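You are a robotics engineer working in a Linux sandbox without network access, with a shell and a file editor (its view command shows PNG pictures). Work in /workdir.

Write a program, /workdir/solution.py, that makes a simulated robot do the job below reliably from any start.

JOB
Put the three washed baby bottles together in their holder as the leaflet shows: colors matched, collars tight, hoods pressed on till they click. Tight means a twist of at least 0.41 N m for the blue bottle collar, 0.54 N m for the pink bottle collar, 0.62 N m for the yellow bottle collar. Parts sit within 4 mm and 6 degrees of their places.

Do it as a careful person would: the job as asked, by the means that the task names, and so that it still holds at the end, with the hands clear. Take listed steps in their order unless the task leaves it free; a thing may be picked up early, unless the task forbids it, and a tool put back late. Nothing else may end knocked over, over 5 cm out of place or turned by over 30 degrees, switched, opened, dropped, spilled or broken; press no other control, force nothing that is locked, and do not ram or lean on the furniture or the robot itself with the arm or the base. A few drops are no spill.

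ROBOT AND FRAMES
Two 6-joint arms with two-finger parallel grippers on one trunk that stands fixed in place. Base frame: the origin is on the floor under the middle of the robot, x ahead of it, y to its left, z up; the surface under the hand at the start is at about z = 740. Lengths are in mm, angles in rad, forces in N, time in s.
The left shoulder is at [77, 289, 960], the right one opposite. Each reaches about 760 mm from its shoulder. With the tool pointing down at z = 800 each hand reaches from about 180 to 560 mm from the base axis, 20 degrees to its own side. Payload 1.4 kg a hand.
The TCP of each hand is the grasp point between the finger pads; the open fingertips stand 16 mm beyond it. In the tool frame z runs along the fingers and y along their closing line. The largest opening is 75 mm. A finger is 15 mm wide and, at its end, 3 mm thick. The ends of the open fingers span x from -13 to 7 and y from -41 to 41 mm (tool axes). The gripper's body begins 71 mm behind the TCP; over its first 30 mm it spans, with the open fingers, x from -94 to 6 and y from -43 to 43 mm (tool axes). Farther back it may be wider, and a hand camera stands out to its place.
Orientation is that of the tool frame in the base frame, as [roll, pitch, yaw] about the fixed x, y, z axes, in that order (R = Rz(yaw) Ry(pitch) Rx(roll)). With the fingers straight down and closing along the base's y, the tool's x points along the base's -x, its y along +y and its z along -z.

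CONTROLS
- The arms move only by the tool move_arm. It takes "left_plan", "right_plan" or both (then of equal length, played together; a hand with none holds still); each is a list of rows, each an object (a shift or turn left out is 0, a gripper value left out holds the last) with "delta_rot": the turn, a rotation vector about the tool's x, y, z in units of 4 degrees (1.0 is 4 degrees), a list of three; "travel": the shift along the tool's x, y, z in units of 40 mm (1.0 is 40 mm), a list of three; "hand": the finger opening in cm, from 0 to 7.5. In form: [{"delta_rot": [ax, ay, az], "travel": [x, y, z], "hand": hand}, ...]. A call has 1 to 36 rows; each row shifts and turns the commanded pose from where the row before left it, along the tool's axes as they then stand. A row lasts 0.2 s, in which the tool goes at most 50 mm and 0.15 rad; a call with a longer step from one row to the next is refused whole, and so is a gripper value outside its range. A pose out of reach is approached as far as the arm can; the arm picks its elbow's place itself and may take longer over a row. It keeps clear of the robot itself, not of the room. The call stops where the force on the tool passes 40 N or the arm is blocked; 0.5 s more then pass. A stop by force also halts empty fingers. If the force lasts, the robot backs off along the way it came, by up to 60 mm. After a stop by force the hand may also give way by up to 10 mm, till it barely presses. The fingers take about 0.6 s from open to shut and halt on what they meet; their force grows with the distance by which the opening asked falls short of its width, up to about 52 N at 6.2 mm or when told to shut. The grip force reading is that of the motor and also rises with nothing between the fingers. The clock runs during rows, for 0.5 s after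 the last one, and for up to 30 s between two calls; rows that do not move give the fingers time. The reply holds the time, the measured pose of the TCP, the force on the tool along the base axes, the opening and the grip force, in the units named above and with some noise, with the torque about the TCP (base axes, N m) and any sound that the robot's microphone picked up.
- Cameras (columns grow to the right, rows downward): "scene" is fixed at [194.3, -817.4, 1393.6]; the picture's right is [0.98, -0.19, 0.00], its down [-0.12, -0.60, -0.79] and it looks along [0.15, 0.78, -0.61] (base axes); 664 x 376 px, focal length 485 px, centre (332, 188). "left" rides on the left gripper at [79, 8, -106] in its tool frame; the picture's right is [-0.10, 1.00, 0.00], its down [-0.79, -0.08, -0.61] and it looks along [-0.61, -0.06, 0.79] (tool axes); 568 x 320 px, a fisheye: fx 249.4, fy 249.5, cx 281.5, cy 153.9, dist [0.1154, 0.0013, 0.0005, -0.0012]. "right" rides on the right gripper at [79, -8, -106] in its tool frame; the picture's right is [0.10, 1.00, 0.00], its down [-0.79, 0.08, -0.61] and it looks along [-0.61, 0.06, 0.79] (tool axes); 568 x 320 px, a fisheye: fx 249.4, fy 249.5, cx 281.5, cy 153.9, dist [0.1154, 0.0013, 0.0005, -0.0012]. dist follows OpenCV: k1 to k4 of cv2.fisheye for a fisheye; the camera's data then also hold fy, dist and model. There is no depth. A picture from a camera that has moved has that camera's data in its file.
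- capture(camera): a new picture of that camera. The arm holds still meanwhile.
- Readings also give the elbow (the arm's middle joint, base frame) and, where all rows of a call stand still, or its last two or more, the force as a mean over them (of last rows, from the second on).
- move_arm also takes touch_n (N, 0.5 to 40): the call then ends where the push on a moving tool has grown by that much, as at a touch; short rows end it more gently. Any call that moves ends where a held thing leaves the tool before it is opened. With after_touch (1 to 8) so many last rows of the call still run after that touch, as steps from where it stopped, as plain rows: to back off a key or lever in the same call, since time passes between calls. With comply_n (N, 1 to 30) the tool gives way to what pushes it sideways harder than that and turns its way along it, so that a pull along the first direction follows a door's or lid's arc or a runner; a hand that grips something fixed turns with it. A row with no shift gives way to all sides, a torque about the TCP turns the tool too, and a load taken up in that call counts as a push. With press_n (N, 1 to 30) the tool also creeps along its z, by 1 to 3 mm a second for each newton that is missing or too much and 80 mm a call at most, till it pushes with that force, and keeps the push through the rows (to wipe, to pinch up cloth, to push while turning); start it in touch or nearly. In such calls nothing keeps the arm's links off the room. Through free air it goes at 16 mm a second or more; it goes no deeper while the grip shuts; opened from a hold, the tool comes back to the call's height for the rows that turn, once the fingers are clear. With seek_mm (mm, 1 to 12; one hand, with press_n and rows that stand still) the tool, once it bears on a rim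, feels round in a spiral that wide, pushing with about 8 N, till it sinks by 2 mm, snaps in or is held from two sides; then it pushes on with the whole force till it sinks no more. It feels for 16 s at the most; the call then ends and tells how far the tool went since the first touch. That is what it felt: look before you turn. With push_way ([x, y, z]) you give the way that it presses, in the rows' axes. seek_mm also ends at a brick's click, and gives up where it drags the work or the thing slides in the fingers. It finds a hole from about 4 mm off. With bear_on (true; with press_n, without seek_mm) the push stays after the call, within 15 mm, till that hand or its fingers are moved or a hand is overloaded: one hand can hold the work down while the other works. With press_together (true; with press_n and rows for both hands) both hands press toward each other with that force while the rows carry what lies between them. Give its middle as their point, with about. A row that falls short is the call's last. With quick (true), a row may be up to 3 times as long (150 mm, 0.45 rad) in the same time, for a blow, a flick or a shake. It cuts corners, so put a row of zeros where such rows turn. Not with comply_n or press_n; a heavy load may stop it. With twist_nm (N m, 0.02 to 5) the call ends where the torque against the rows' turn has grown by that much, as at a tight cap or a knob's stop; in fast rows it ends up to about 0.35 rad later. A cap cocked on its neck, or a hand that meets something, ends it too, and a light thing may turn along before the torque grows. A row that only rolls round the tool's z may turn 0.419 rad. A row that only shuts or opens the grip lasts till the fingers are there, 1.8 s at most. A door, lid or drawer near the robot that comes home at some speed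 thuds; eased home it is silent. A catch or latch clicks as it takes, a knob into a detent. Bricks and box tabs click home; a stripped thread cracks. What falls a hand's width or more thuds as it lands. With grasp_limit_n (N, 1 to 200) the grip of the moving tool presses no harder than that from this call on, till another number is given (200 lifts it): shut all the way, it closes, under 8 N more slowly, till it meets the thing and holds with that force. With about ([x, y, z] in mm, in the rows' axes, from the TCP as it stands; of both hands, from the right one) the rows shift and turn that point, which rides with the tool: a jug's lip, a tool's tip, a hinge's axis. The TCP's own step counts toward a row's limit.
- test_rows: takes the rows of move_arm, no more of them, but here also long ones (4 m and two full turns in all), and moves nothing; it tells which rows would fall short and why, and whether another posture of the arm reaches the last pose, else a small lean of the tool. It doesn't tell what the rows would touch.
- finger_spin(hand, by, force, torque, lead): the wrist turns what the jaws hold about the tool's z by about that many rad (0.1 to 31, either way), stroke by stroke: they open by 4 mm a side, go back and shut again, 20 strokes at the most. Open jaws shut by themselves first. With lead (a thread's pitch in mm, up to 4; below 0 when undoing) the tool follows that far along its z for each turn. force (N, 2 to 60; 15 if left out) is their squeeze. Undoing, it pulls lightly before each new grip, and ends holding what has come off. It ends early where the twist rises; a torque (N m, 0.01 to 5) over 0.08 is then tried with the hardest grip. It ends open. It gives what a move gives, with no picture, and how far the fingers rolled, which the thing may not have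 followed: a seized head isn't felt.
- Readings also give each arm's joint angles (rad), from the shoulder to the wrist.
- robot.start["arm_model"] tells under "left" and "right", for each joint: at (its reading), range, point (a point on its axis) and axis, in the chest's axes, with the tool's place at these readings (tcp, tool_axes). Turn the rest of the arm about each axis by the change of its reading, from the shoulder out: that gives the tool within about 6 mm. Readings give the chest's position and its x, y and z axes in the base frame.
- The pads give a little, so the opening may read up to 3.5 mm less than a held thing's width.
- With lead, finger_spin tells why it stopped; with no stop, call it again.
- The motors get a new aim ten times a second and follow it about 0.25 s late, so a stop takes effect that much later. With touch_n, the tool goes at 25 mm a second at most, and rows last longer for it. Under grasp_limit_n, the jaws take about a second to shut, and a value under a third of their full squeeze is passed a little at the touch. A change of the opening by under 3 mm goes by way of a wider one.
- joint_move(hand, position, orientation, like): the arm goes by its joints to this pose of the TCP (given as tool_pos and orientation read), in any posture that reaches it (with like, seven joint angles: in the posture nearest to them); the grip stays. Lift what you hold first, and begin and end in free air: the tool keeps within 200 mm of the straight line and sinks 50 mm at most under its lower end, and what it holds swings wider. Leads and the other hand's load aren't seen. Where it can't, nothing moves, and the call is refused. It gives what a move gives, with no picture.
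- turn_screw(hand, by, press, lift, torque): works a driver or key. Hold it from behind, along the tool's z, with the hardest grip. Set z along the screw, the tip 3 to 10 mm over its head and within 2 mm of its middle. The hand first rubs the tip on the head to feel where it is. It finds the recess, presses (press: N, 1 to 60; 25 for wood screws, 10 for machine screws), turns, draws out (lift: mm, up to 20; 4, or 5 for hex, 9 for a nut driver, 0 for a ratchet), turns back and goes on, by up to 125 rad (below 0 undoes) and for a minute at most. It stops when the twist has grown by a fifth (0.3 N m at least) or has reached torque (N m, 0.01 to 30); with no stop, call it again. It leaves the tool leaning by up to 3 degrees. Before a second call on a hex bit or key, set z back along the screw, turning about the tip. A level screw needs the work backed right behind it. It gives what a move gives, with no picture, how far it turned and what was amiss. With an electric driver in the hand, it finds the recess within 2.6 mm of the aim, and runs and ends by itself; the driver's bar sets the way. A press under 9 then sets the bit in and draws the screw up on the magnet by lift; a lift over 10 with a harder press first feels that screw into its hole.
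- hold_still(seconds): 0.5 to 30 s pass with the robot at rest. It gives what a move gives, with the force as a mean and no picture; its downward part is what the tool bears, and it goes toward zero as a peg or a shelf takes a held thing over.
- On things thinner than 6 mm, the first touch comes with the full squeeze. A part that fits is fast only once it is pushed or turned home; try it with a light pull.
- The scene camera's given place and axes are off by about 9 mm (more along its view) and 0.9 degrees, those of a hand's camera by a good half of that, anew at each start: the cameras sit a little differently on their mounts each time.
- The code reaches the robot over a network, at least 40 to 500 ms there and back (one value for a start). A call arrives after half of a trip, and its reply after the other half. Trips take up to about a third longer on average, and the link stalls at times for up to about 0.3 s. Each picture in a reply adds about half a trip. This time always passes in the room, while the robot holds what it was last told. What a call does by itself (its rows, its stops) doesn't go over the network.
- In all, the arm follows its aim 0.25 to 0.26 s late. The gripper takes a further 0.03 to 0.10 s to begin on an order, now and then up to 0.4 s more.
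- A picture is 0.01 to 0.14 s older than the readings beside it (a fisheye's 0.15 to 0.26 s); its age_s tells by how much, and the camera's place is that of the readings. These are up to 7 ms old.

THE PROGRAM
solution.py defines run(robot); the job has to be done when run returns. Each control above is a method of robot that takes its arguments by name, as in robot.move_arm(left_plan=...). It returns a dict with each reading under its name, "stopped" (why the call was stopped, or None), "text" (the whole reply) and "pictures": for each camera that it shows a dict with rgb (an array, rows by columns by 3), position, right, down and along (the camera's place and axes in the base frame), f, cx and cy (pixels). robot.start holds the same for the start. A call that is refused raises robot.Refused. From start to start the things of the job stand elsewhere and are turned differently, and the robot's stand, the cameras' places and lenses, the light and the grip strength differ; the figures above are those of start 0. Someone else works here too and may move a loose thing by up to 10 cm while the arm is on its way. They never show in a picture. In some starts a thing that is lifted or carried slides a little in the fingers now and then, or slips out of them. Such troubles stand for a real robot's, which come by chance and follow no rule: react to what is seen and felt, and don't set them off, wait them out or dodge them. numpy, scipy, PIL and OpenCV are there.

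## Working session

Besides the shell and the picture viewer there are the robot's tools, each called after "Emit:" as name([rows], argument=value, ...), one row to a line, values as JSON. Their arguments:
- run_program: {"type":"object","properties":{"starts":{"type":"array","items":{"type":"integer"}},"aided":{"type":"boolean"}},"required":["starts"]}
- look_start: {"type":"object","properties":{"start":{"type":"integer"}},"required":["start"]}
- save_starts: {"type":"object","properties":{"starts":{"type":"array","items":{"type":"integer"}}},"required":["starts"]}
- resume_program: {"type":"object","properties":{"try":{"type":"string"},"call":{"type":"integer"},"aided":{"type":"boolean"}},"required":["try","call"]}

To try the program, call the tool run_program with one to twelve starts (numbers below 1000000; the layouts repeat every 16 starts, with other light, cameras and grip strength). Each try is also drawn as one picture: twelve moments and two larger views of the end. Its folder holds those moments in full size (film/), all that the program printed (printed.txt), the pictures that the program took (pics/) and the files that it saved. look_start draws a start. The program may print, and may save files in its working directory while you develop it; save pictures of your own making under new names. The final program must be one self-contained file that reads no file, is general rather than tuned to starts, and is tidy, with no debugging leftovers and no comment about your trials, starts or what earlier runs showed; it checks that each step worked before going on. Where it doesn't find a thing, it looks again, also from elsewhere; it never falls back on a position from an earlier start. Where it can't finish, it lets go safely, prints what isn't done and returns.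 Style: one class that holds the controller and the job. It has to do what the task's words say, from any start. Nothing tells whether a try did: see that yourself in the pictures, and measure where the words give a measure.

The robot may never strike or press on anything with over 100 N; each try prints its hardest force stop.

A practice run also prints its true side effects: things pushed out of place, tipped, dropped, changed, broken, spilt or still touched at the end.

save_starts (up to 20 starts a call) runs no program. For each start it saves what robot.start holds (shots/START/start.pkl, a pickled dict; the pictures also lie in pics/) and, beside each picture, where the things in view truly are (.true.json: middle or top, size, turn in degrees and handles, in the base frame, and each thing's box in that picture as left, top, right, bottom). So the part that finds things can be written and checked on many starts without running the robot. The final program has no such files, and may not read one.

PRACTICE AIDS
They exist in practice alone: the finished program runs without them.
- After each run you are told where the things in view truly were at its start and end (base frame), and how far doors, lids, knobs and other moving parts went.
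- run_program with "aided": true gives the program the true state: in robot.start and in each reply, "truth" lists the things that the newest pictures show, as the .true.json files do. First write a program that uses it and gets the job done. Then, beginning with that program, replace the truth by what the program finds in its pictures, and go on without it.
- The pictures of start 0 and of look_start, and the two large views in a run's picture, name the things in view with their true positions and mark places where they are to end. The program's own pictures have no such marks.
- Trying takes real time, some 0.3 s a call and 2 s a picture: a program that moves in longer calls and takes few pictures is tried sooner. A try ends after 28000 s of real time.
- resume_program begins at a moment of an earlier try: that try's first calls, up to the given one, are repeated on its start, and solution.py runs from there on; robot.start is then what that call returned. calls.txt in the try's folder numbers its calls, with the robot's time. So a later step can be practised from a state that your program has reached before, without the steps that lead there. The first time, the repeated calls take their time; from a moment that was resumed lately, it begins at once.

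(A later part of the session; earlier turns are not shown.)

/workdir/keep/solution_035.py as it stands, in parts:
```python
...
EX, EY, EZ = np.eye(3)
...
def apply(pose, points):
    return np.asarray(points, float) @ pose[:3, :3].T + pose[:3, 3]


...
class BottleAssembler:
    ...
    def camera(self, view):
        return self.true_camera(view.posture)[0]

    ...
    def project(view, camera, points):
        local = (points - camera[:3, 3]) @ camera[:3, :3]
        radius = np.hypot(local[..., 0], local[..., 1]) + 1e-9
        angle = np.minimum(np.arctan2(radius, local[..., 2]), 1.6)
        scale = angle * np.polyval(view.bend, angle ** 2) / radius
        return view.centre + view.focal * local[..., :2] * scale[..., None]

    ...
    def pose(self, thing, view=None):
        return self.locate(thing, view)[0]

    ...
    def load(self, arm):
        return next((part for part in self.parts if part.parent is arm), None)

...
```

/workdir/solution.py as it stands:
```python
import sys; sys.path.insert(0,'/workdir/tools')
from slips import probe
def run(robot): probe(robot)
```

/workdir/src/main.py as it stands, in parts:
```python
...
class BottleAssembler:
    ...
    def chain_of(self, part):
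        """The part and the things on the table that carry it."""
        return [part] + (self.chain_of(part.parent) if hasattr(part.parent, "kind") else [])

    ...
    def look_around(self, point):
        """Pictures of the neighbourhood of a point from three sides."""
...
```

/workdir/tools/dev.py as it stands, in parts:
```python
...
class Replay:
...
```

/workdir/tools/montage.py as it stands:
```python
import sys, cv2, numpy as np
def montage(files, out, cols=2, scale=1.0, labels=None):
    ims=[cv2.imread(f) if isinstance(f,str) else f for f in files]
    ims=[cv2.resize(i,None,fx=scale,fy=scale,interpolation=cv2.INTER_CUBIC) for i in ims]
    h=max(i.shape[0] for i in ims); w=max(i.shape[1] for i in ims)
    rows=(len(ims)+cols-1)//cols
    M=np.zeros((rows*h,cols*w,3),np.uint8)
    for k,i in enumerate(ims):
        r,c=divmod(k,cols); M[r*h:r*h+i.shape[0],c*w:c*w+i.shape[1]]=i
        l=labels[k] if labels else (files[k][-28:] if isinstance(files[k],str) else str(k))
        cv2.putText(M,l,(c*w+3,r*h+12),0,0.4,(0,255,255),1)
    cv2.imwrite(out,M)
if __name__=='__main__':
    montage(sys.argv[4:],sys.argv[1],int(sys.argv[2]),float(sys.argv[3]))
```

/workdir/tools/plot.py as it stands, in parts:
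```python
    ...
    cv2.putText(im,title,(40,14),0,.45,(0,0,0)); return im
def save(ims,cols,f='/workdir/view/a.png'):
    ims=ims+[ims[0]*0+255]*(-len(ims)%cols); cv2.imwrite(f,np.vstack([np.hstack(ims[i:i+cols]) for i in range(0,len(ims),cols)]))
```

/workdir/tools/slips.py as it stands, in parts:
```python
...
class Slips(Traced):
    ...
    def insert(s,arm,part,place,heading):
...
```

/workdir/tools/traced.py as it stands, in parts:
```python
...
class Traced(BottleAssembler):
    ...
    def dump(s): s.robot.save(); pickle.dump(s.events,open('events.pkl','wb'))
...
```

Emit:
run_program(starts=[20006,1,3,4,9,12], aided=true)

```text
start 20006: the program ran to its end; ended at 1373 s after 560 calls; force stops 0; side effects: none; picture: runs/037_start20006/film.png
truly, at the start (base frame, mm): bottle holder middle [612.0, 44.0, 758.0], turned -85.0 degrees; blue baby bottle middle [486.0, 132.0, 792.0], turned -53.0 degrees; bottle vent middle [508.0, -312.0, 789.0], turned -92.0 degrees; bottle nipple middle [751.0, 194.0, 758.0], turned 42.0 degrees; pink baby bottle middle [529.0, 218.0, 792.0], turned -91.0 degrees; bottle vent middle [566.0, -313.0, 789.0], turned -92.0 degrees; bottle nipple middle [478.0, -9.0, 758.0], turned -154.0 degrees; yellow baby bottle middle [357.0, 218.0, 792.0], turned -141.0 degrees; bottle vent middle [624.0, -315.0, 789.0], turned -92.0 degrees; bottle nipple middle [326.0, -48.0, 758.0], turned 176.0 degrees; blue bottle collar middle [364.0, -122.0, 750.0], turned -87.0 degrees; blue bottle hood middle [589.0, -185.0, 764.0], turned 131.0 degrees; pink bottle collar middle [361.0, 112.0, 750.0], turned -76.0 degrees; pink bottle hood middle [507.0, -173.0, 764.0], turned -75.0 degrees; yellow bottle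 collar middle [374.0, 40.0, 750.0], turned -89.0 degrees; yellow bottle hood middle [484.0, -90.0, 764.0], turned -78.0 degrees
truly, at the end (base frame, mm): bottle holder middle [611.0, 44.0, 758.0], turned -85.0 degrees; blue baby bottle middle [604.0, 132.0, 798.0], turned -7.0 degrees; bottle nipple middle [680.0, 37.0, 765.0], turned -178.0 degrees; pink baby bottle middle [612.0, 44.0, 798.0], turned -139.0 degrees; bottle vent middle [604.0, 130.0, 826.0], turned -51.0 degrees; bottle nipple middle [611.0, 45.0, 872.0], turned -112.0 degrees; yellow baby bottle middle [682.0, -36.0, 766.0], turned 2.0 degrees; bottle nipple middle [682.0, 175.0, 751.0], turned 26.0 degrees; blue bottle collar middle [364.0, -122.0, 750.0], turned -87.0 degrees; blue bottle hood middle [589.0, -185.0, 764.0], turned 131.0 degrees; pink bottle collar middle [612.0, 44.0, 856.0], turned -79.0 degrees; pink bottle hood middle [507.0, -173.0, 764.0], turned -75.0 degrees; yellow bottle collar middle [680.0, 15.0, 765.0], turned -179.0 degrees; yellow bottle hood middle [484.0, -90.0, 764.0], turned -78.0 degrees; gear top plate middle [378.0, -449.0, 748.0], turned -92.0 degrees; spare window crank middle [472.0, -432.0, 755.0], turned -86.0 degrees
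LIP amber nipple lift 10
248 Trying again: the held thing left the tool
257   place nipple [603. 136. 854.]: match 0.25 votes 0.00 merit 0.00 shift [-1.1 -0.2 -3.4]
257   place nipple [612.  47. 854.]: match 0.36 votes 0.00 merit 0.00 shift [-0.1 -1.4 -3. ]
257   place nipple [618. -41. 854.]: match 0.31 votes 0.00 merit 0.00 shift [-0.4 -0.1 -3.2]
288 SLIP amber nipple hover 128
291 Trying again: the held thing left the tool
299   place nipple [602. 135. 854.]: match 0.22 votes 0.00 merit 0.00 shift [ 0.5 -1.8 -3.8]
299   place nipple [612.  46. 854.]: match 0.43 votes 0.00 merit 0.00 shift [-0.  -1.2 -3.1]
299   place nipple [618. -42. 854.]: match 0.30 votes 0.00 merit 0.00 shift [-2.  -0.4 -4.2]
299   place nipple [602. 135. 854.]: None
299   place nipple [612.  46. 854.]: None
299   place nipple [618. -42. 854.]: None
299 GIVEN UP Unfinished('not found: amber nipple')
301 Trying again: the amber nipple is not where it was
310   place nipple [612.  47. 854.]: match 0.41 votes 0.00 merit 0.00 shift [ 0.2 -1.4 -2.9]
310   place nipple [618. -41. 854.]: match 0.09 votes 0.00 merit 0.00 shift [-0.4  0.8 -2.7]
362 SLIP pink collar lift 10
365 Trying again: the held thing left the tool
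373   place collar [610.  47. 843.]: match 0.12 votes 0.00 merit 0.00 shift [ 2.4  2.7 -5.3]
384 SLIP pink collar hover 124
387 Trying again: the held thing left the tool
395   place nipple [611.  47. 854.]: match 0.19 votes 0.19 merit 0.17 shift [1.8 1.  0.1]
395   place collar [611.  47. 843.]: match 0.28 votes 0.53 merit 0.33 shift [0.1 0.7 4.3]
395   place nipple [611.  47. 854.]: None
395   place collar [611.  47. 843.]: None
395 GIVEN UP Unfinished('not found: pink collar, amber nipple')
442 SLIP yellow bottle lift 37
445 Trying again: the held thing left the tool
453   place bottle [616. -42. 746.]: match 0.66 votes 0.91 merit 1.07 shift [1.4 0.1 0.5]
460 GIVEN UP Unfinished('not found: green vent')
469 SLIP yellow bottle lift 30
472 Trying again: the held thing left the tool
480   place bottle [616. -42. 746.]: match 0.64 votes 0.91 merit 1.03 shift [ 1.1 -0.7  0.7]
548 SLIP yellow bottle hover 51
551 Trying again: the held thing left the tool
559   place bottle [616. -41. 746.]: match 0.08 votes 0.00 merit 0.00 shift [ 0.6 -0.3  5.4]
559   place bottle [616. -41. 746.]: None
559 GIVEN UP Unfinished('not found: yellow bottle')
560 left [] dead {'yellow', 'blue', 'pink'} todo Counter({('lift', 'hood', False): 1, ('hover', 'hood', False): 1})
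calls 560 real 2193 cpu 184

start 1: the program ran to its end; ended at 1693 s after 753 calls; force stops 0; side effects: none; picture: runs/037_start1/film.png
truly, at the start (base frame, mm): bottle holder middle [515.0, 48.0, 758.0], turned -92.0 degrees; blue baby bottle middle [545.0, 322.0, 792.0], turned -168.0 degrees; bottle vent middle [502.0, -133.0, 789.0], turned -97.0 degrees; bottle nipple middle [607.0, 107.0, 758.0], turned 134.0 degrees; pink baby bottle middle [630.0, 205.0, 792.0], turned 176.0 degrees; bottle vent middle [560.0, -140.0, 789.0], turned -97.0 degrees; bottle nipple middle [409.0, 174.0, 758.0], turned -126.0 degrees; yellow baby bottle middle [418.0, 267.0, 792.0], turned 153.0 degrees; bottle vent middle [617.0, -146.0, 789.0], turned -97.0 degrees; bottle nipple middle [360.0, -122.0, 758.0], turned 13.0 degrees; blue bottle collar middle [343.0, 43.0, 750.0], turned -89.0 degrees; blue bottle hood middle [419.0, 80.0, 764.0], turned 26.0 degrees; pink bottle collar middle [324.0, 201.0, 750.0], turned -111.0 degrees; pink bottle hood middle [384.0, -49.0, 764.0], turned 67.0 degrees; yellow bottle collar middle [321.0, 114.0, 750.0], turned -83.0 degrees; yellow bottle hood middle [352.0, -209.0, 764.0], turned -159.0 degrees
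truly, at the end (base frame, mm): bottle holder middle [515.0, 47.0, 758.0], turned -92.0 degrees; blue baby bottle middle [517.0, 135.0, 798.0], turned 174.0 degrees; pink baby bottle middle [515.0, 48.0, 798.0], turned 174.0 degrees; yellow baby bottle middle [560.0, -3.0, 787.0], turned 109.0 degrees; blue bottle collar middle [517.0, 135.0, 850.0], turned 127.0 degrees; blue bottle hood middle [517.0, 135.0, 879.0], turned -20.0 degrees; pink bottle collar middle [515.0, 48.0, 850.0], turned 145.0 degrees; pink bottle hood middle [515.0, 48.0, 878.0], turned 38.0 degrees; yellow bottle collar middle [606.0, 2.0, 764.0], turned -173.0 degrees; yellow bottle hood middle [352.0, -209.0, 764.0], turned -159.0 degrees; tap dome middle [410.0, 455.0, 762.0], turned -90.0 degrees; gear top plate middle [328.0, -349.0, 748.0], turned -92.0 degrees; gear cover middle [328.0, -549.0, 752.0], turned -90.0 degrees; cartridge nut middle [385.0, 535.0, 752.0], turned -90.0 degrees; crank cap middle [425.0, -417.0, 746.0], turned -90.0 degrees; thumb nut middle [425.0, -474.0, 747.0], turned -90.0 degrees
   place nipple [513.  50. 855.]: match 0.29 votes 0.00 merit 0.00 shift [-0.2 -0.7 -3.2]
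206   place nipple [509. -37. 855.]: match 0.41 votes 0.00 merit 0.00 shift [-1.3  0.6 -3.1]
218 SLIP amber nipple hover 128
221 Trying again: the held thing left the tool
229   place nipple [515. 138. 854.]: match 0.69 votes 0.83 merit 0.99 shift [-1.2 -0.9 -1. ]
274 SLIP yellow collar lift 22
277 Trying again: the held thing left the tool
287   place collar [509. -38. 844.]: match 0.04 votes 0.07 merit 0.02 shift [-1.4 -1.3 -1.2]
299 SLIP yellow collar hover 132
302 Trying again: the held thing left the tool
310   place nipple [524. -31. 855.]: match 0.30 votes 0.71 merit 0.43 shift [-4.5 -2.2 -5.4]
310   place collar [524. -31. 844.]: match 0.58 votes 0.60 merit 0.69 shift [-6.1 -2.  -3.4]
316   place nipple [510. -38. 855.]: match 0.53 votes 0.55 merit 0.76 shift [ 0.1  0.3 -1.1]
344 SLIP yellow bottle lift 29
347 Trying again: the held thing left the tool
355   place bottle [511. -39. 746.]: match 0.71 votes 0.91 merit 1.14 shift [1.6 0.4 0.5]
362 SLIP yellow bottle lift 11
365 Trying again: the held thing left the tool
373   place bottle [511. -39. 746.]: match 0.71 votes 0.91 merit 1.15 shift [-0.1 -0.2  0.5]
436 SLIP yellow bottle hover 49
439 Trying again: the held thing left the tool
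447   place bottle [510. -39. 746.]: match 0.06 votes 0.00 merit 0.00 shift [ 0.4 -0.4 -5.1]
447   place bottle [510. -39. 746.]: None
447 GIVEN UP Unfinished('not found: yellow bottle')
558 SLIP blue hood lift 17
561 Trying again: the held thing left the tool
569   place hood [515. 137. 855.]: match 0.23 votes 0.14 merit 0.16 shift [ 0.7  0.4 -3.6]
571 Trying again: the blue hood is not where it was
579   place hood [515. 137. 855.]: match 0.16 votes 0.22 merit 0.13 shift [ 0.8 -0.1 -4.4]
591 SLIP blue hood hover 132
594 Trying again: the held thing left the tool
602   place nipple [515. 137. 854.]: match 0.24 votes 0.00 merit 0.00 shift [-3.7  1.3 -3.6]
602   place collar [515. 137. 843.]: match 0.36 votes 0.55 merit 0.42 shift [-1.   0.  -1.9]
602   place hood [515. 137. 855.]: match 0.80 votes 0.90 merit 0.94 shift [-0.4 -0.1 -0.5]
608   place nipple [515. 137. 854.]: None
608   place collar [515. 137. 843.]: match 0.79 votes 0.51 merit 0.93 shift [-1.   0.5 -3.6]
614   place nipple [515. 137. 854.]: None
614   place nipple [515. 137. 854.]: None
614 GIVEN UP Unfinished('not found: amber nipple')
753 left [] dead {'blue', 'yellow'} todo Counter()
calls 753 real 3400 cpu 209

start 3: the program ran to its end; ended at 1175 s after 503 calls; force stops 0; side effects: none; picture: runs/037_start3/film.png
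truly, at the start (base frame, mm): bottle holder middle [468.0, -93.0, 758.0], turned -92.0 degrees; blue baby bottle middle [401.0, 215.0, 792.0], turned -62.0 degrees; bottle vent middle [418.0, -342.0, 789.0], turned -68.0 degrees; bottle nipple middle [243.0, 82.0, 758.0], turned 42.0 degrees; pink baby bottle middle [552.0, 96.0, 792.0], turned -116.0 degrees; bottle vent middle [472.0, -320.0, 789.0], turned -68.0 degrees; bottle nipple middle [589.0, -65.0, 758.0], turned 43.0 degrees; yellow baby bottle middle [458.0, 118.0, 792.0], turned 59.0 degrees; bottle vent middle [526.0, -298.0, 789.0], turned -68.0 degrees; bottle nipple middle [269.0, 13.0, 758.0], turned 159.0 degrees; blue bottle collar middle [383.0, -25.0, 750.0], turned -94.0 degrees; blue bottle hood middle [305.0, -332.0, 764.0], turned 2.0 degrees; pink bottle collar middle [335.0, 117.0, 750.0], turned -122.0 degrees; pink bottle hood middle [366.0, -161.0, 764.0], turned -108.0 degrees; yellow bottle collar middle [289.0, -54.0, 750.0], turned -104.0 degrees; yellow bottle hood middle [276.0, -205.0, 764.0], turned 0.0 degrees
truly, at the end (base frame, mm): bottle holder middle [468.0, -93.0, 758.0], turned -92.0 degrees; blue baby bottle middle [470.0, -5.0, 798.0], turned -79.0 degrees; bottle vent middle [468.0, -95.0, 826.0], turned -36.0 degrees; bottle nipple middle [470.0, -5.0, 872.0], turned 122.0 degrees; pink baby bottle middle [468.0, -94.0, 798.0], turned -145.0 degrees; bottle nipple middle [467.0, -180.0, 872.0], turned -12.0 degrees; yellow baby bottle middle [465.0, -180.0, 798.0], turned 35.0 degrees; bottle vent middle [467.0, -180.0, 826.0], turned -51.0 degrees; bottle nipple middle [468.0, -96.0, 872.0], turned 113.0 degrees; blue bottle collar middle [470.0, -5.0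, 850.0], turned 100.0 degrees; blue bottle hood middle [470.0, -5.0, 879.0], turned 51.0 degrees; pink bottle collar middle [335.0, 117.0, 750.0], turned -122.0 degrees; pink bottle hood middle [366.0, -161.0, 764.0], turned -108.0 degrees; yellow bottle collar middle [289.0, -54.0, 750.0], turned -104.0 degrees; yellow bottle hood middle [276.0, -205.0, 764.0], turned 0.0 degrees; gear top plate middle [278.0, -499.0, 748.0], turned -92.0 degrees
votes 0.00 merit 0.00 shift [-0.2 -0.5 -1.6]
126   place vent [466. -91. 789.]: match 0.35 votes 0.00 merit 0.00 shift [-0.2 -0.7 -2.8]
126   place vent [ 463. -178.  790.]: match 0.14 votes 0.00 merit 0.00 shift [-0.5  0.3 -4.6]
136 SLIP green vent hover 90
139 Trying again: the held thing left the tool
147   place vent [468.  -3. 789.]: match 0.71 votes 0.86 merit 1.30 shift [ 2.2  0.9 -2.1]
188 SLIP amber nipple lift 10
191 Trying again: the held thing left the tool
199   place nipple [469.  -3. 854.]: match 0.20 votes 0.00 merit 0.00 shift [ 0.1 -1.4 -3.6]
199   place nipple [467. -92. 854.]: match 0.24 votes 0.00 merit 0.00 shift [ 1.1 -0.9 -2.8]
199   place nipple [ 465. -178.  855.]: match 0.19 votes 0.00 merit 0.00 shift [-0.5  0.9 -3.8]
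210 SLIP amber nipple hover 128
213 Trying again: the held thing left the tool
222   place nipple [468.  -3. 854.]: match 0.66 votes 0.88 merit 0.95 shift [ 0.1 -0.4 -1.1]
266 SLIP blue collar lift 16
269 Trying again: the held thing left the tool
278   place collar [468.  -3. 843.]: match 0.17 votes 0.00 merit 0.00 shift [-5.   4.1 -3.4]
289 SLIP blue collar hover 122
292 Trying again: the held thing left the tool
300   place collar [468.  -3. 843.]: match 0.74 votes 0.45 merit 0.87 shift [-0.1 -0.2  1.9]
328 SLIP blue bottle lift 36
331 Trying again: the held thing left the tool
340   place bottle [469.  -3. 746.]: match 0.66 votes 0.85 merit 1.06 shift [ 1.  -0.1  0.4]
348 SLIP blue bottle lift 14
351 Trying again: the held thing left the tool
360   place bottle [468.  -3. 746.]: match 0.67 votes 0.85 merit 1.08 shift [ 1.3 -0.9  0.4]
424 SLIP blue bottle hover 45
427 Trying again: the held thing left the tool
436   place bottle [468.  -3. 746.]: match 0.64 votes 0.85 merit 1.03 shift [2.2 0.5 0.1]
443 SLIP blue hood lift 17
446 Trying again: the held thing left the tool
454   place hood [469.  -2. 855.]: match 0.19 votes 0.00 merit 0.00 shift [ 3.3 -1.9  4.4]
457 Trying again: the blue hood is not where it was
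465   place hood [469.  -2. 855.]: match 0.14 votes 0.00 merit 0.00 shift [ 2.1 -1.5  4. ]
477 SLIP blue hood hover 136
480 Trying again: the held thing left the tool
490   place collar [469.  -2. 843.]: match 0.45 votes 0.55 merit 0.53 shift [-0.5 -0.7 -3.4]
490   place hood [469.  -2. 856.]: match 0.75 votes 0.87 merit 0.88 shift [ 0.7 -0.3 -1.1]
496   place collar [469.  -2. 843.]: match 0.79 votes 0.53 merit 0.93 shift [-0.6 -0.6 -4.5]
503 left [] dead set() todo Counter()
calls 503 real 1892 cpu 174

start 4: the program ran to its end; ended at 2003 s after 844 calls; force stops 1, the hardest at 40 N; side effects: none; picture: runs/037_start4/film.png
truly, at the start (base frame, mm): bottle holder middle [462.0, 209.0, 758.0], turned -98.0 degrees; blue baby bottle middle [570.0, 129.0, 792.0], turned -171.0 degrees; bottle vent middle [398.0, -108.0, 789.0], turned -87.0 degrees; bottle nipple middle [252.0, 233.0, 758.0], turned -119.0 degrees; pink baby bottle middle [641.0, 351.0, 792.0], turned -179.0 degrees; bottle vent middle [456.0, -105.0, 789.0], turned -87.0 degrees; bottle nipple middle [297.0, 337.0, 758.0], turned 75.0 degrees; yellow baby bottle middle [358.0, 251.0, 792.0], turned -87.0 degrees; bottle vent middle [514.0, -101.0, 789.0], turned -87.0 degrees; bottle nipple middle [243.0, 92.0, 758.0], turned -13.0 degrees; blue bottle collar middle [315.0, 43.0, 750.0], turned -95.0 degrees; blue bottle hood middle [282.0, -54.0, 764.0], turned 65.0 degrees; pink bottle collar middle [355.0, 160.0, 750.0], turned -88.0 degrees; pink bottle hood middle [425.0, 22.0, 764.0], turned -52.0 degrees; yellow bottle collar middle [269.0, 163.0, 750.0], turned -78.0 degrees; yellow bottle hood middle [572.0, 16.0, 764.0], turned -32.0 degrees
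truly, at the end (base frame, mm): bottle holder middle [480.0, 272.0, 758.0], turned -83.0 degrees; blue baby bottle middle [469.0, 359.0, 798.0], turned 126.0 degrees; pink baby bottle middle [479.0, 271.0, 798.0], turned 131.0 degrees; bottle nipple middle [469.0, 359.0, 872.0], turned -45.0 degrees; yellow baby bottle middle [492.0, 184.0, 798.0], turned -94.0 degrees; bottle nipple middle [492.0, 184.0, 872.0], turned 38.0 degrees; blue bottle collar middle [469.0, 359.0, 850.0], turned 46.0 degrees; blue bottle hood middle [630.0, 345.0, 764.0], turned 55.0 degrees; pink bottle collar middle [479.0, 271.0, 850.0], turned 149.0 degrees; pink bottle hood middle [479.0, 271.0, 878.0], turned 3.0 degrees; yellow bottle collar middle [492.0, 184.0, 856.0], turned -22.0 degrees; yellow bottle hood middle [572.0, 16.0, 764.0], turned -32.0 degrees; tap dome middle [360.0, 455.0, 762.0], turned -90.0 degrees; gear top plate middle [278.0, -349.0, 748.0], turned -92.0 degrees; crank cap middle [375.0, -417.0, 746.0], turned -90.0 degrees; thumb nut middle [375.0, -474.0, 747.0], turned -90.0 degrees
yellow collar hover 123
308 Trying again: the held thing left the tool
316   place nipple [447. 120. 854.]: match 0.13 votes 0.27 merit 0.14 shift [ 2.8 -1.5 -0.7]
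316   place collar [447. 120. 843.]: match 0.27 votes 0.58 merit 0.32 shift [ 1.8 -0.9  7.2]
316   place nipple [447. 120. 854.]: None
316   place collar [447. 120. 843.]: None
316 GIVEN UP Unfinished('not found: yellow collar, amber nipple')
366 SLIP blue bottle lift 41
369 Trying again: the held thing left the tool
377   place bottle [469. 296. 745.]: match 0.69 votes 0.91 merit 1.12 shift [ 0.9 -0.  -0.1]
384 SLIP blue bottle lift 29
387 Trying again: the held thing left the tool
395   place bottle [469. 296. 745.]: match 0.71 votes 0.91 merit 1.14 shift [0.8 0.3 0.1]
426 SLIP blue bottle hover 51
429 Trying again: the held thing left the tool
437   place bottle [459. 314. 745.]: match 0.39 votes 0.91 merit 0.63 shift [7.8 1.1 6.2]
461 SLIP blue hood lift 16
464 Trying again: the held thing left the tool
474   place hood [461. 315. 855.]: match 0.26 votes 0.00 merit 0.00 shift [-0.3  1.1  4.8]
486 SLIP blue hood hover 136
489 Trying again: the held thing left the tool
497   place nipple [461. 314. 854.]: match 0.26 votes 0.00 merit 0.00 shift [-2.8 -1.6 -4.4]
497   place collar [461. 314. 843.]: match 0.37 votes 0.52 merit 0.43 shift [-1.  -0.  -2.2]
497   place hood [461. 314. 855.]: match 0.81 votes 0.91 merit 0.96 shift [ 0.2  0.3 -0.6]
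503   place nipple [462. 314. 854.]: None
503   place collar [461. 314. 843.]: match 0.81 votes 0.50 merit 0.96 shift [-1.4  0.1 -4.2]
509   place nipple [462. 314. 854.]: None
509   place nipple [462. 314. 854.]: None
509 GIVEN UP Unfinished('not found: amber nipple')
531 Trying again: the pink collar is not where it was
546 Trying again: the pink collar is not where it was
563 Trying again: the pink collar is not where it was
580 Trying again: the pink collar is not where it was
596 Trying again: the pink collar is not where it was
613 Trying again: the pink collar is not where it was
657 Trying again: the pink collar is not where it was
671 Trying again: the pink collar is not where it was
684 Trying again: the pink collar is not where it was
698 Trying again: the pink collar is not where it was
769 Trying again: stopped in row 23 (left hand): the force on the tool passed its limit at 40 N (the readings are from after the stop)
790 Trying again: the pink bottle does not go in
844 left [] dead {'blue', 'yellow'} todo Counter()
calls 844 real 3522 cpu 248

start 9: the program ran to its end; ended at 1803 s after 683 calls; force stops 0; side effects: none; picture: runs/037_start9/film.png
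truly, at the start (base frame, mm): bottle holder middle [558.0, 81.0, 758.0], turned -56.0 degrees; blue baby bottle middle [720.0, 320.0, 792.0], turned 180.0 degrees; bottle vent middle [531.0, -200.0, 789.0], turned -94.0 degrees; bottle nipple middle [352.0, -42.0, 758.0], turned -82.0 degrees; pink baby bottle middle [640.0, 261.0, 792.0], turned 29.0 degrees; bottle vent middle [589.0, -204.0, 789.0], turned -94.0 degrees; bottle nipple middle [468.0, -216.0, 758.0], turned 174.0 degrees; yellow baby bottle middle [536.0, 274.0, 792.0], turned 43.0 degrees; bottle vent middle [647.0, -208.0, 789.0], turned -94.0 degrees; bottle nipple middle [405.0, 183.0, 758.0], turned -166.0 degrees; blue bottle collar middle [363.0, 21.0, 750.0], turned -101.0 degrees; blue bottle hood middle [382.0, -122.0, 764.0], turned 83.0 degrees; pink bottle collar middle [423.0, 315.0, 750.0], turned -93.0 degrees; pink bottle hood middle [485.0, -107.0, 764.0], turned 150.0 degrees; yellow bottle collar middle [409.0, 97.0, 750.0], turned -89.0 degrees; yellow bottle hood middle [390.0, -212.0, 764.0], turned 58.0 degrees
truly, at the end (base frame, mm): bottle holder middle [558.0, 82.0, 758.0], turned -56.0 degrees; blue baby bottle middle [509.0, 155.0, 798.0], turned 168.0 degrees; bottle nipple middle [509.0, 155.0, 872.0], turned -26.0 degrees; pink baby bottle middle [558.0, 83.0, 798.0], turned 6.0 degrees; yellow baby bottle middle [607.0, 8.0, 798.0], turned 76.0 degrees; blue bottle collar middle [509.0, 155.0, 856.0], turned -77.0 degrees; blue bottle hood middle [382.0, -122.0, 764.0], turned 83.0 degrees; pink bottle collar middle [558.0, 83.0, 850.0], turned 71.0 degrees; pink bottle hood middle [559.0, 83.0, 879.0], turned -178.0 degrees; yellow bottle collar middle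 [607.0, 8.0, 850.0], turned 136.0 degrees; yellow bottle hood middle [607.0, 8.0, 878.0], turned 75.0 degrees; gear top plate middle [378.0, -349.0, 748.0], turned -92.0 degrees; gear cover middle [378.0, -549.0, 752.0], turned -90.0 degrees; tap dome middle [460.0, 455.0, 762.0], turned -90.0 degrees; cartridge nut middle [435.0, 535.0, 752.0], turned -90.0 degrees; crank cap middle [475.0, -417.0, 746.0], turned -90.0 degrees
hift [ 2.4 -2.7 -2.1]
189 SLIP amber nipple lift 20
192 Trying again: the held thing left the tool
200   place nipple [505. 161. 854.]: match 0.01 votes 0.00 merit 0.00 shift [-1.  -5.  -3.3]
200   place nipple [555.  87. 855.]: match 0.33 votes 0.00 merit 0.00 shift [-0.5 -0.2 -3.1]
200   place nipple [605.  14. 854.]: match 0.27 votes 0.00 merit 0.00 shift [-1.  -0.5 -2.9]
210 SLIP amber nipple hover 133
213 Trying again: the held thing left the tool
221   place nipple [505. 161. 854.]: match 0.71 votes 0.85 merit 1.01 shift [-0.9  0.  -1.1]
265 SLIP blue collar lift 23
268 Trying again: the held thing left the tool
276   place collar [505. 161. 844.]: match 0.21 votes 0.00 merit 0.00 shift [ 1.4  7.  -0.5]
286 SLIP blue collar hover 152
289 Trying again: the held thing left the tool
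297   place nipple [505. 161. 855.]: match 0.21 votes 0.00 merit 0.02 shift [ 1.2  0.5 -1. ]
297   place collar [505. 161. 844.]: match 0.35 votes 0.44 merit 0.41 shift [2.1 0.8 5.6]
297   place nipple [505. 161. 855.]: None
297   place collar [505. 161. 844.]: None
297 GIVEN UP Unfinished('not found: blue collar, amber nipple')
345 SLIP pink bottle lift 11
348 Trying again: the held thing left the tool
356   place bottle [561.  81. 746.]: match 0.52 votes 0.91 merit 0.84 shift [-1.2  4.5 -4.6]
363 SLIP pink bottle lift 25
366 Trying again: the held thing left the tool
374   place bottle [560.  82. 746.]: match 0.50 votes 0.88 merit 0.80 shift [-2.7  3.7  0.3]
384 SLIP pink bottle hover 46
387 Trying again: the held thing left the tool
395   place bottle [555.  88. 746.]: match 0.65 votes 0.88 merit 1.05 shift [ 1.6 -1.6  0.5]
473 SLIP pink hood lift 9
476 Trying again: the held thing left the tool
486   place hood [556.  89. 855.]: match 0.27 votes 0.01 merit 0.05 shift [-2.3 -1.3 -0.3]
498 SLIP pink hood hover 121
501 Trying again: the held thing left the tool
509   place nipple [555.  88. 854.]: match 0.18 votes 0.00 merit 0.00 shift [-2.5 -0.1 -4.5]
509   place collar [555.  88. 843.]: match 0.32 votes 0.56 merit 0.38 shift [-0.6  0.1 -1.8]
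509   place hood [555.  88. 855.]: match 0.66 votes 0.73 merit 0.78 shift [ 0.5 -0.2 -0.4]
515   place nipple [555.  88. 854.]: None
515   place collar [555.  88. 843.]: match 0.72 votes 0.56 merit 0.85 shift [-0.8  0.5 -4.3]
521   place nipple [560.  91. 854.]: None
521   place nipple [560.  91. 854.]: None
521 GIVEN UP Unfinished('not found: amber nipple')
683 left [] dead {'blue', 'pink'} todo Counter()
calls 683 real 3393 cpu 204

start 12: the program ran to its end; ended at 1550 s after 674 calls; force stops 0; side effects: none; picture: runs/037_start12/film.png
truly, at the start (base frame, mm): bottle holder middle [530.0, -72.0, 758.0], turned -89.0 degrees; blue baby bottle middle [429.0, 149.0, 792.0], turned -177.0 degrees; bottle vent middle [497.0, -285.0, 789.0], turned -100.0 degrees; bottle nipple middle [256.0, -30.0, 758.0], turned 150.0 degrees; pink baby bottle middle [593.0, 186.0, 792.0], turned 47.0 degrees; bottle vent middle [554.0, -295.0, 789.0], turned -100.0 degrees; bottle nipple middle [623.0, 56.0, 758.0], turned 5.0 degrees; yellow baby bottle middle [340.0, 219.0, 792.0], turned -163.0 degrees; bottle vent middle [611.0, -306.0, 789.0], turned -100.0 degrees; bottle nipple middle [300.0, -220.0, 758.0], turned -31.0 degrees; blue bottle collar middle [391.0, -91.0, 750.0], turned -115.0 degrees; blue bottle hood middle [410.0, -274.0, 764.0], turned -175.0 degrees; pink bottle collar middle [434.0, 60.0, 750.0], turned -60.0 degrees; pink bottle hood middle [409.0, -181.0, 764.0], turned -122.0 degrees; yellow bottle collar middle [306.0, 50.0, 750.0], turned -105.0 degrees; yellow bottle hood middle [513.0, 132.0, 764.0], turned -92.0 degrees
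truly, at the end (base frame, mm): bottle holder middle [531.0, -71.0, 758.0], turned -89.0 degrees; blue baby bottle middle [529.0, 18.0, 798.0], turned 155.0 degrees; bottle nipple middle [529.0, 17.0, 872.0], turned -167.0 degrees; pink baby bottle middle [531.0, -71.0, 798.0], turned 32.0 degrees; yellow baby bottle middle [532.0, -159.0, 798.0], turned 174.0 degrees; blue bottle collar middle [529.0, 18.0, 856.0], turned -101.0 degrees; blue bottle hood middle [410.0, -274.0, 764.0], turned -175.0 degrees; pink bottle collar middle [531.0, -71.0, 850.0], turned -178.0 degrees; pink bottle hood middle [531.0, -71.0, 879.0], turned -117.0 degrees; yellow bottle collar middle [532.0, -159.0, 850.0], turned 41.0 degrees; yellow bottle hood middle [532.0, -159.0, 878.0], turned -95.0 degrees; gear top plate middle [328.0, -449.0, 748.0], turned -92.0 degrees; cartridge nut middle [385.0, 435.0, 752.0], turned -90.0 degrees; tap dome middle [410.0, 355.0, 762.0], turned -90.0 degrees; spare window crank middle [422.0, -432.0, 755.0], turned -86.0 degrees; crank cap middle [425.0, -517.0, 746.0], turned -90.0 degrees
pple lift 14
196 Trying again: the held thing left the tool
206   place nipple [527.  21. 854.]: match 0.16 votes 0.00 merit 0.00 shift [ 1.7 -3.1 -3.2]
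206   place nipple [529. -68. 855.]: match 0.28 votes 0.00 merit 0.00 shift [-0.1 -1.6 -4.4]
206   place nipple [ 531. -157.  855.]: match 0.21 votes 0.00 merit 0.00 shift [-1.   1.  -3.6]
218 SLIP amber nipple hover 126
221 Trying again: the held thing left the tool
229   place nipple [527.  21. 855.]: match 0.74 votes 0.85 merit 1.06 shift [-1.6  1.2 -0.7]
273 SLIP blue collar lift 19
276 Trying again: the held thing left the tool
287   place collar [527.  21. 844.]: match 0.18 votes 0.00 merit 0.00 shift [ 1.7 -4.6 -4.2]
299 SLIP blue collar hover 120
302 Trying again: the held thing left the tool
310   place nipple [527.  21. 855.]: match 0.12 votes 0.13 merit 0.09 shift [-1.2  0.  -0.3]
310   place collar [527.  21. 844.]: match 0.63 votes 0.45 merit 0.74 shift [-1.1  0.3  8.9]
316   place nipple [527.  21. 855.]: match 0.62 votes 0.13 merit 0.47 shift [-1.1 -0.1 -0.6]
316   place nipple [527.  21. 855.]: None
316 GIVEN UP Unfinished('not found: amber nipple')
369 SLIP pink bottle lift 41
372 Trying again: the held thing left the tool
381   place bottle [525. -68. 746.]: match 0.63 votes 0.85 merit 1.02 shift [2.9 0.5 1. ]
391 SLIP pink bottle lift 40
394 Trying again: the held thing left the tool
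403   place bottle [528. -67. 746.]: match 0.67 votes 0.84 merit 1.08 shift [0.5 0.8 1.4]
469 SLIP pink bottle hover 41
472 Trying again: the held thing left the tool
481   place bottle [529. -68. 746.]: match 0.67 votes 0.72 merit 1.08 shift [ 2.3 -0.3  0.2]
488 SLIP pink hood lift 17
491 Trying again: the held thing left the tool
499   place hood [531. -68. 855.]: match 0.34 votes 0.00 merit 0.00 shift [ 1.7 -0.  -1.6]
512 SLIP pink hood hover 125
515 Trying again: the held thing left the tool
524   place nipple [531. -67. 854.]: match 0.20 votes 0.00 merit 0.00 shift [-2.4 -0.9 -4.5]
524   place collar [530. -68. 843.]: match 0.32 votes 0.51 merit 0.38 shift [-0.8 -1.  -2. ]
524   place hood [531. -67. 855.]: match 0.69 votes 0.72 merit 0.81 shift [-0.7 -0.6  0. ]
530   place nipple [531. -67. 854.]: None
530   place collar [530. -67. 843.]: match 0.73 votes 0.52 merit 0.86 shift [-1.3 -0.8 -4. ]
537   place nipple [531. -67. 854.]: None
537   place nipple [531. -67. 854.]: None
537 GIVEN UP Unfinished('not found: amber nipple')
674 left [] dead {'blue', 'pink'} todo Counter()
calls 674 real 2802 cpu 198
```

```bash
cd /workdir; export PYTHONWARNINGS=ignore; cp keep/solution_035.py solution.py
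for s in 20006 1 3 4 9 12; do echo == $s; grep -E "SLIP|GIVEN" runs/037_start$s/printed.txt | head -8 | tr '\n' ';'; echo; done
python - <<'E'
import sys; sys.path.insert(0,'/workdir/tools')
from slips import *
T=[]
for s,n in ((20006,395),(1,310),(3,300),(4,316),(9,297),(12,310)):
    a,V,truth=pickle.load(open(f'runs/037_start{s}/places{n}.pkl','rb'))
    st=[x for x in a.lost if x[0].kind=='collar'][0]; c=apply(a.pose(st[0].place),110*EZ)
    row=[]
    for v in V:
        p=a.project(v,a.camera(v),c).astype(int); im=np.pad(v.image,((60,60),(60,60),(0,0)))[p[1]+10:p[1]+110,p[0]+10:p[0]+110]
        row.append(cv2.resize(cv2.rotate(np.uint8(im[...,::-1]*255),cv2.ROTATE_180),(250,250),interpolation=cv2.INTER_CUBIC))
    T.append(np.vstack(row)); cv2.putText(T[-1],str(s),(3,18),0,.6,(0,255,255),2)
    print(s,[ (t['name'],t.get('middle'),{k:v for k,v in t.items() if k not in('name','middle','box')}) for t in truth if 'collar' in t['name'] and t.get('middle',[0,0,0])[2]>800])
cv2.imwrite('view/a.png',np.hstack(T))
E
```

```text
== 20006
84 SLIP blue bottle lift 11;109 SLIP yellow bottle hover 42;168 SLIP green vent lift 15;189 SLIP green vent hover 109;245 SLIP amber nipple lift 10;288 SLIP amber nipple hover 128;299 GIVEN UP Unfinished('not found: amber nipple');362 SLIP pink collar lift 10;
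== 1
38 SLIP blue bottle lift 17;60 SLIP pink bottle hover 51;114 SLIP green vent lift 15;135 SLIP green vent hover 112;193 SLIP amber nipple lift 13;218 SLIP amber nipple hover 128;274 SLIP yellow collar lift 22;299 SLIP yellow collar hover 132;
== 3
38 SLIP blue bottle lift 9;62 SLIP yellow bottle hover 44;115 SLIP green vent lift 38;136 SLIP green vent hover 90;188 SLIP amber nipple lift 10;210 SLIP amber nipple hover 128;266 SLIP blue collar lift 16;289 SLIP blue collar hover 122;
== 4
39 SLIP pink bottle lift 24;60 SLIP blue bottle hover 47;111 SLIP green vent lift 44;139 SLIP green vent hover 59;209 SLIP amber nipple lift 18;233 SLIP amber nipple hover 128;284 SLIP yellow collar lift 22;305 SLIP yellow collar hover 123;
== 9
38 SLIP yellow bottle lift 23;59 SLIP pink bottle hover 44;112 SLIP green vent lift 31;133 SLIP green vent hover 101;189 SLIP amber nipple lift 20;210 SLIP amber nipple hover 133;265 SLIP blue collar lift 23;286 SLIP blue collar hover 152;
== 12
38 SLIP blue bottle lift 12;61 SLIP pink bottle hover 51;118 SLIP green vent lift 17;139 SLIP green vent hover 65;193 SLIP amber nipple lift 14;218 SLIP amber nipple hover 126;273 SLIP blue collar lift 19;299 SLIP blue collar hover 120;Traceback (most recent call last):
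  File "<stdin>", line 11, in <module>
    return _nx.concatenate(arrs, 0, dtype=dtype, casting=casting)
           ~~~~~~~~~~~~~~~^^^^^^^^^^^^^^^^^^^^^^^^^^^^^^^^^^^^^^^
ValueError: need at least one array to concatenate
```

View /workdir/view/a.png

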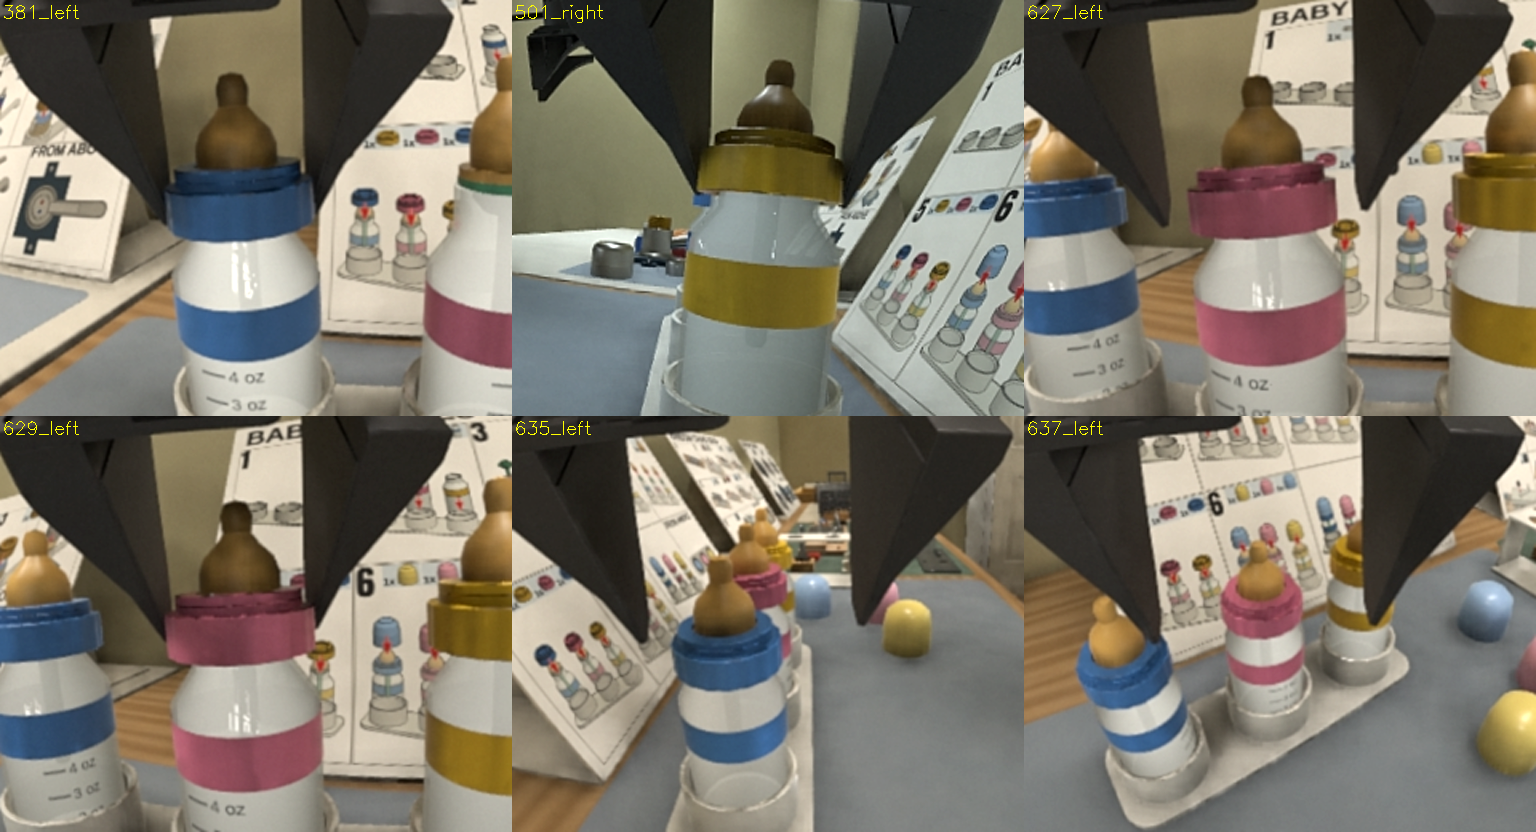

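```bash
cd /workdir; export PYTHONWARNINGS=ignore; cat > /tmp/ev.py <<'E'
import sys; sys.path.insert(0,'/workdir/tools')
from slips import *
# every look_around of run 037 with the controller's state just before review
out=[]
for s in (20006,1,3,4,9,12):
    d=f'runs/037_start{s}'; ev=pickle.load(open(d+'/events.pkl','rb'))
    for e in ev:
        if e.get('name')=='find_again' and e['tag']=='call' and os.path.exists(d+'/state%d.pkl'%e['call']):
            n=e['call']; a=pickle.load(open(d+'/state%d.pkl'%n,'rb')); R=Replay(d,n); a.robot=R; a.quiet=True; a.base_call=0
            if a.ground is None: continue
            suspect=a.doubt or (a.lost[0][0] if a.lost else a.holder); point=a.pose(suspect)[:3,3]; point[2]=TABLE+(80 if a.holder in a.chain_of(suspect) else 30)
            try: V=a.look_around(point)
            except R.End as x: print(s,n,x); continue
            why=[x['text'] for x in ev if x['tag']=='say' and x['call']<=n and ('SLIP' in x['text'] or 'not where' in x['text'] or 'Trying' in x['text'] and 'left the tool' not in x['text'])][-1]
            truth=[t for x in R.log[n:] if x[0]=='capture' for t in x[2].get('truth',[])]
            a.robot=a.events=None; a.__dict__.pop('last',None); a.__class__=BottleAssembler
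            for v in V: v.__dict__.pop('seen',None)
            pickle.dump((a,V,point,why,truth),open(f'/tmp/ev/{s}_{n}.pkl','wb')); out.append((s,n,why))
print(len(out)); print([o for o in out if 'collar hover' in o[2] or 'not where' in o[2]])
E
mkdir -p /tmp/ev; python /tmp/ev.py
```

```text
101
[(20006, 303, 'Trying again: the amber nipple is not where it was'), (20006, 389, 'SLIP pink collar hover 124'), (1, 304, 'SLIP yellow collar hover 132'), (1, 310, 'SLIP yellow collar hover 132'), (1, 573, 'Trying again: the blue hood is not where it was'), (3, 294, 'SLIP blue collar hover 122'), (3, 459, 'Trying again: the blue hood is not where it was'), (4, 310, 'SLIP yellow collar hover 123'), (4, 533, 'Trying again: the pink collar is not where it was'), (4, 548, 'Trying again: the pink collar is not where it was'), (4, 565, 'Trying again: the pink collar is not where it was'), (4, 582, 'Trying again: the pink collar is not where it was'), (4, 598, 'Trying again: the pink collar is not where it was'), (4, 615, 'Trying again: the pink collar is not where it was'), (4, 659, 'Trying again: the pink collar is not where it was'), (4, 673, 'Trying again: the pink collar is not where it was'), (4, 686, 'Trying again: the pink collar is not where it was'), (4, 700, 'Trying again: the pink collar is not where it was'), (9, 291, 'SLIP blue collar hover 152'), (12, 304, 'SLIP blue collar hover 120'), (12, 310, 'SLIP blue collar hover 120')]
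```

```bash
cd /workdir; export PYTHONWARNINGS=ignore; python - <<'E'
import sys; sys.path.insert(0,'/workdir/tools')
from slips import *
T=[]
for s,n in ((20006,389),(1,304),(3,294),(4,310),(9,291),(12,304)):
    a,V,point,why,truth=pickle.load(open(f'/tmp/ev/{s}_{n}.pkl','rb'))
    st=[x for x in a.lost if x[0].kind=='collar'][0]; c=apply(a.pose(st[0].place),110*EZ)
    row=[]
    for v in V:
        p=a.project(v,a.camera(v),c).astype(int); im=np.pad(v.image,((160,160),(160,160),(0,0)))[p[1]+100:p[1]+220,p[0]+100:p[0]+220]
        row.append(cv2.resize(cv2.rotate(np.uint8(im[...,::-1]*255),cv2.ROTATE_180),(240,240),interpolation=cv2.INTER_CUBIC))
    T.append(np.vstack(row)); cv2.putText(T[-1],str(s),(3,18),0,.6,(0,255,255),2)
    print(s,point.round(),[{k:v for k,v in t.items() if k not in('box',)} for t in truth if 'collar' in t['name'] and t.get('middle',[0,0,0])[2]>800][:1])
cv2.imwrite('view/b.png',np.hstack(T))
E
python tools/show.py 037_4 524 548 2>&1 | cut -c1-220 | head -40
```

```text
20006 [610.  48. 770.] []
1 [509. -38. 770.] []
3 [467.  -4. 770.] []
4 [447. 120. 770.] []
9 [506. 162. 770.] []
12 [525.  21. 770.] []
  524 insert L | collar 0.69 z847.6 t1.0 err(-1.5 -2.0 0.6) t1 o: ve0.4 bo0.5 cu0.9 cu0.8 bo1.3 ni0.8 bo1.3 co0.9
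  527 withdraw L | collar 0.90 z847.3 t1.0 err(-2.5 -1.3 1.3) t0 o: bo1.2 ni1.0
527 tighten pink collar
527 run_down pink collar
  529 reach_for L | collar 0.86 z846.0 t1.0 err(-1.9 -1.0 0.0) t0 o: ni1.1 ho0.8 co0.7
  531 reach_for L | collar 0.39 z846.0 t1.0 err(-1.9 -1.0 0.0) t0 o: 
531 Trying again: the pink collar is not where it was
531 get_clear 
533 find_again 
540 tighten pink collar
540 run_down pink collar
  544 reach_for R | collar 0.59 z845.5 t0.7 err(-0.7 -0.0 -0.5) t0 o: ni1.1 ho0.8
  546 reach_for R | collar 0.03 z845.5 t0.7 err(-0.7 -0.0 -0.5) t0 o: 
546 Trying again: the pink collar is not where it was
546 get_clear 
548 find_again 
```

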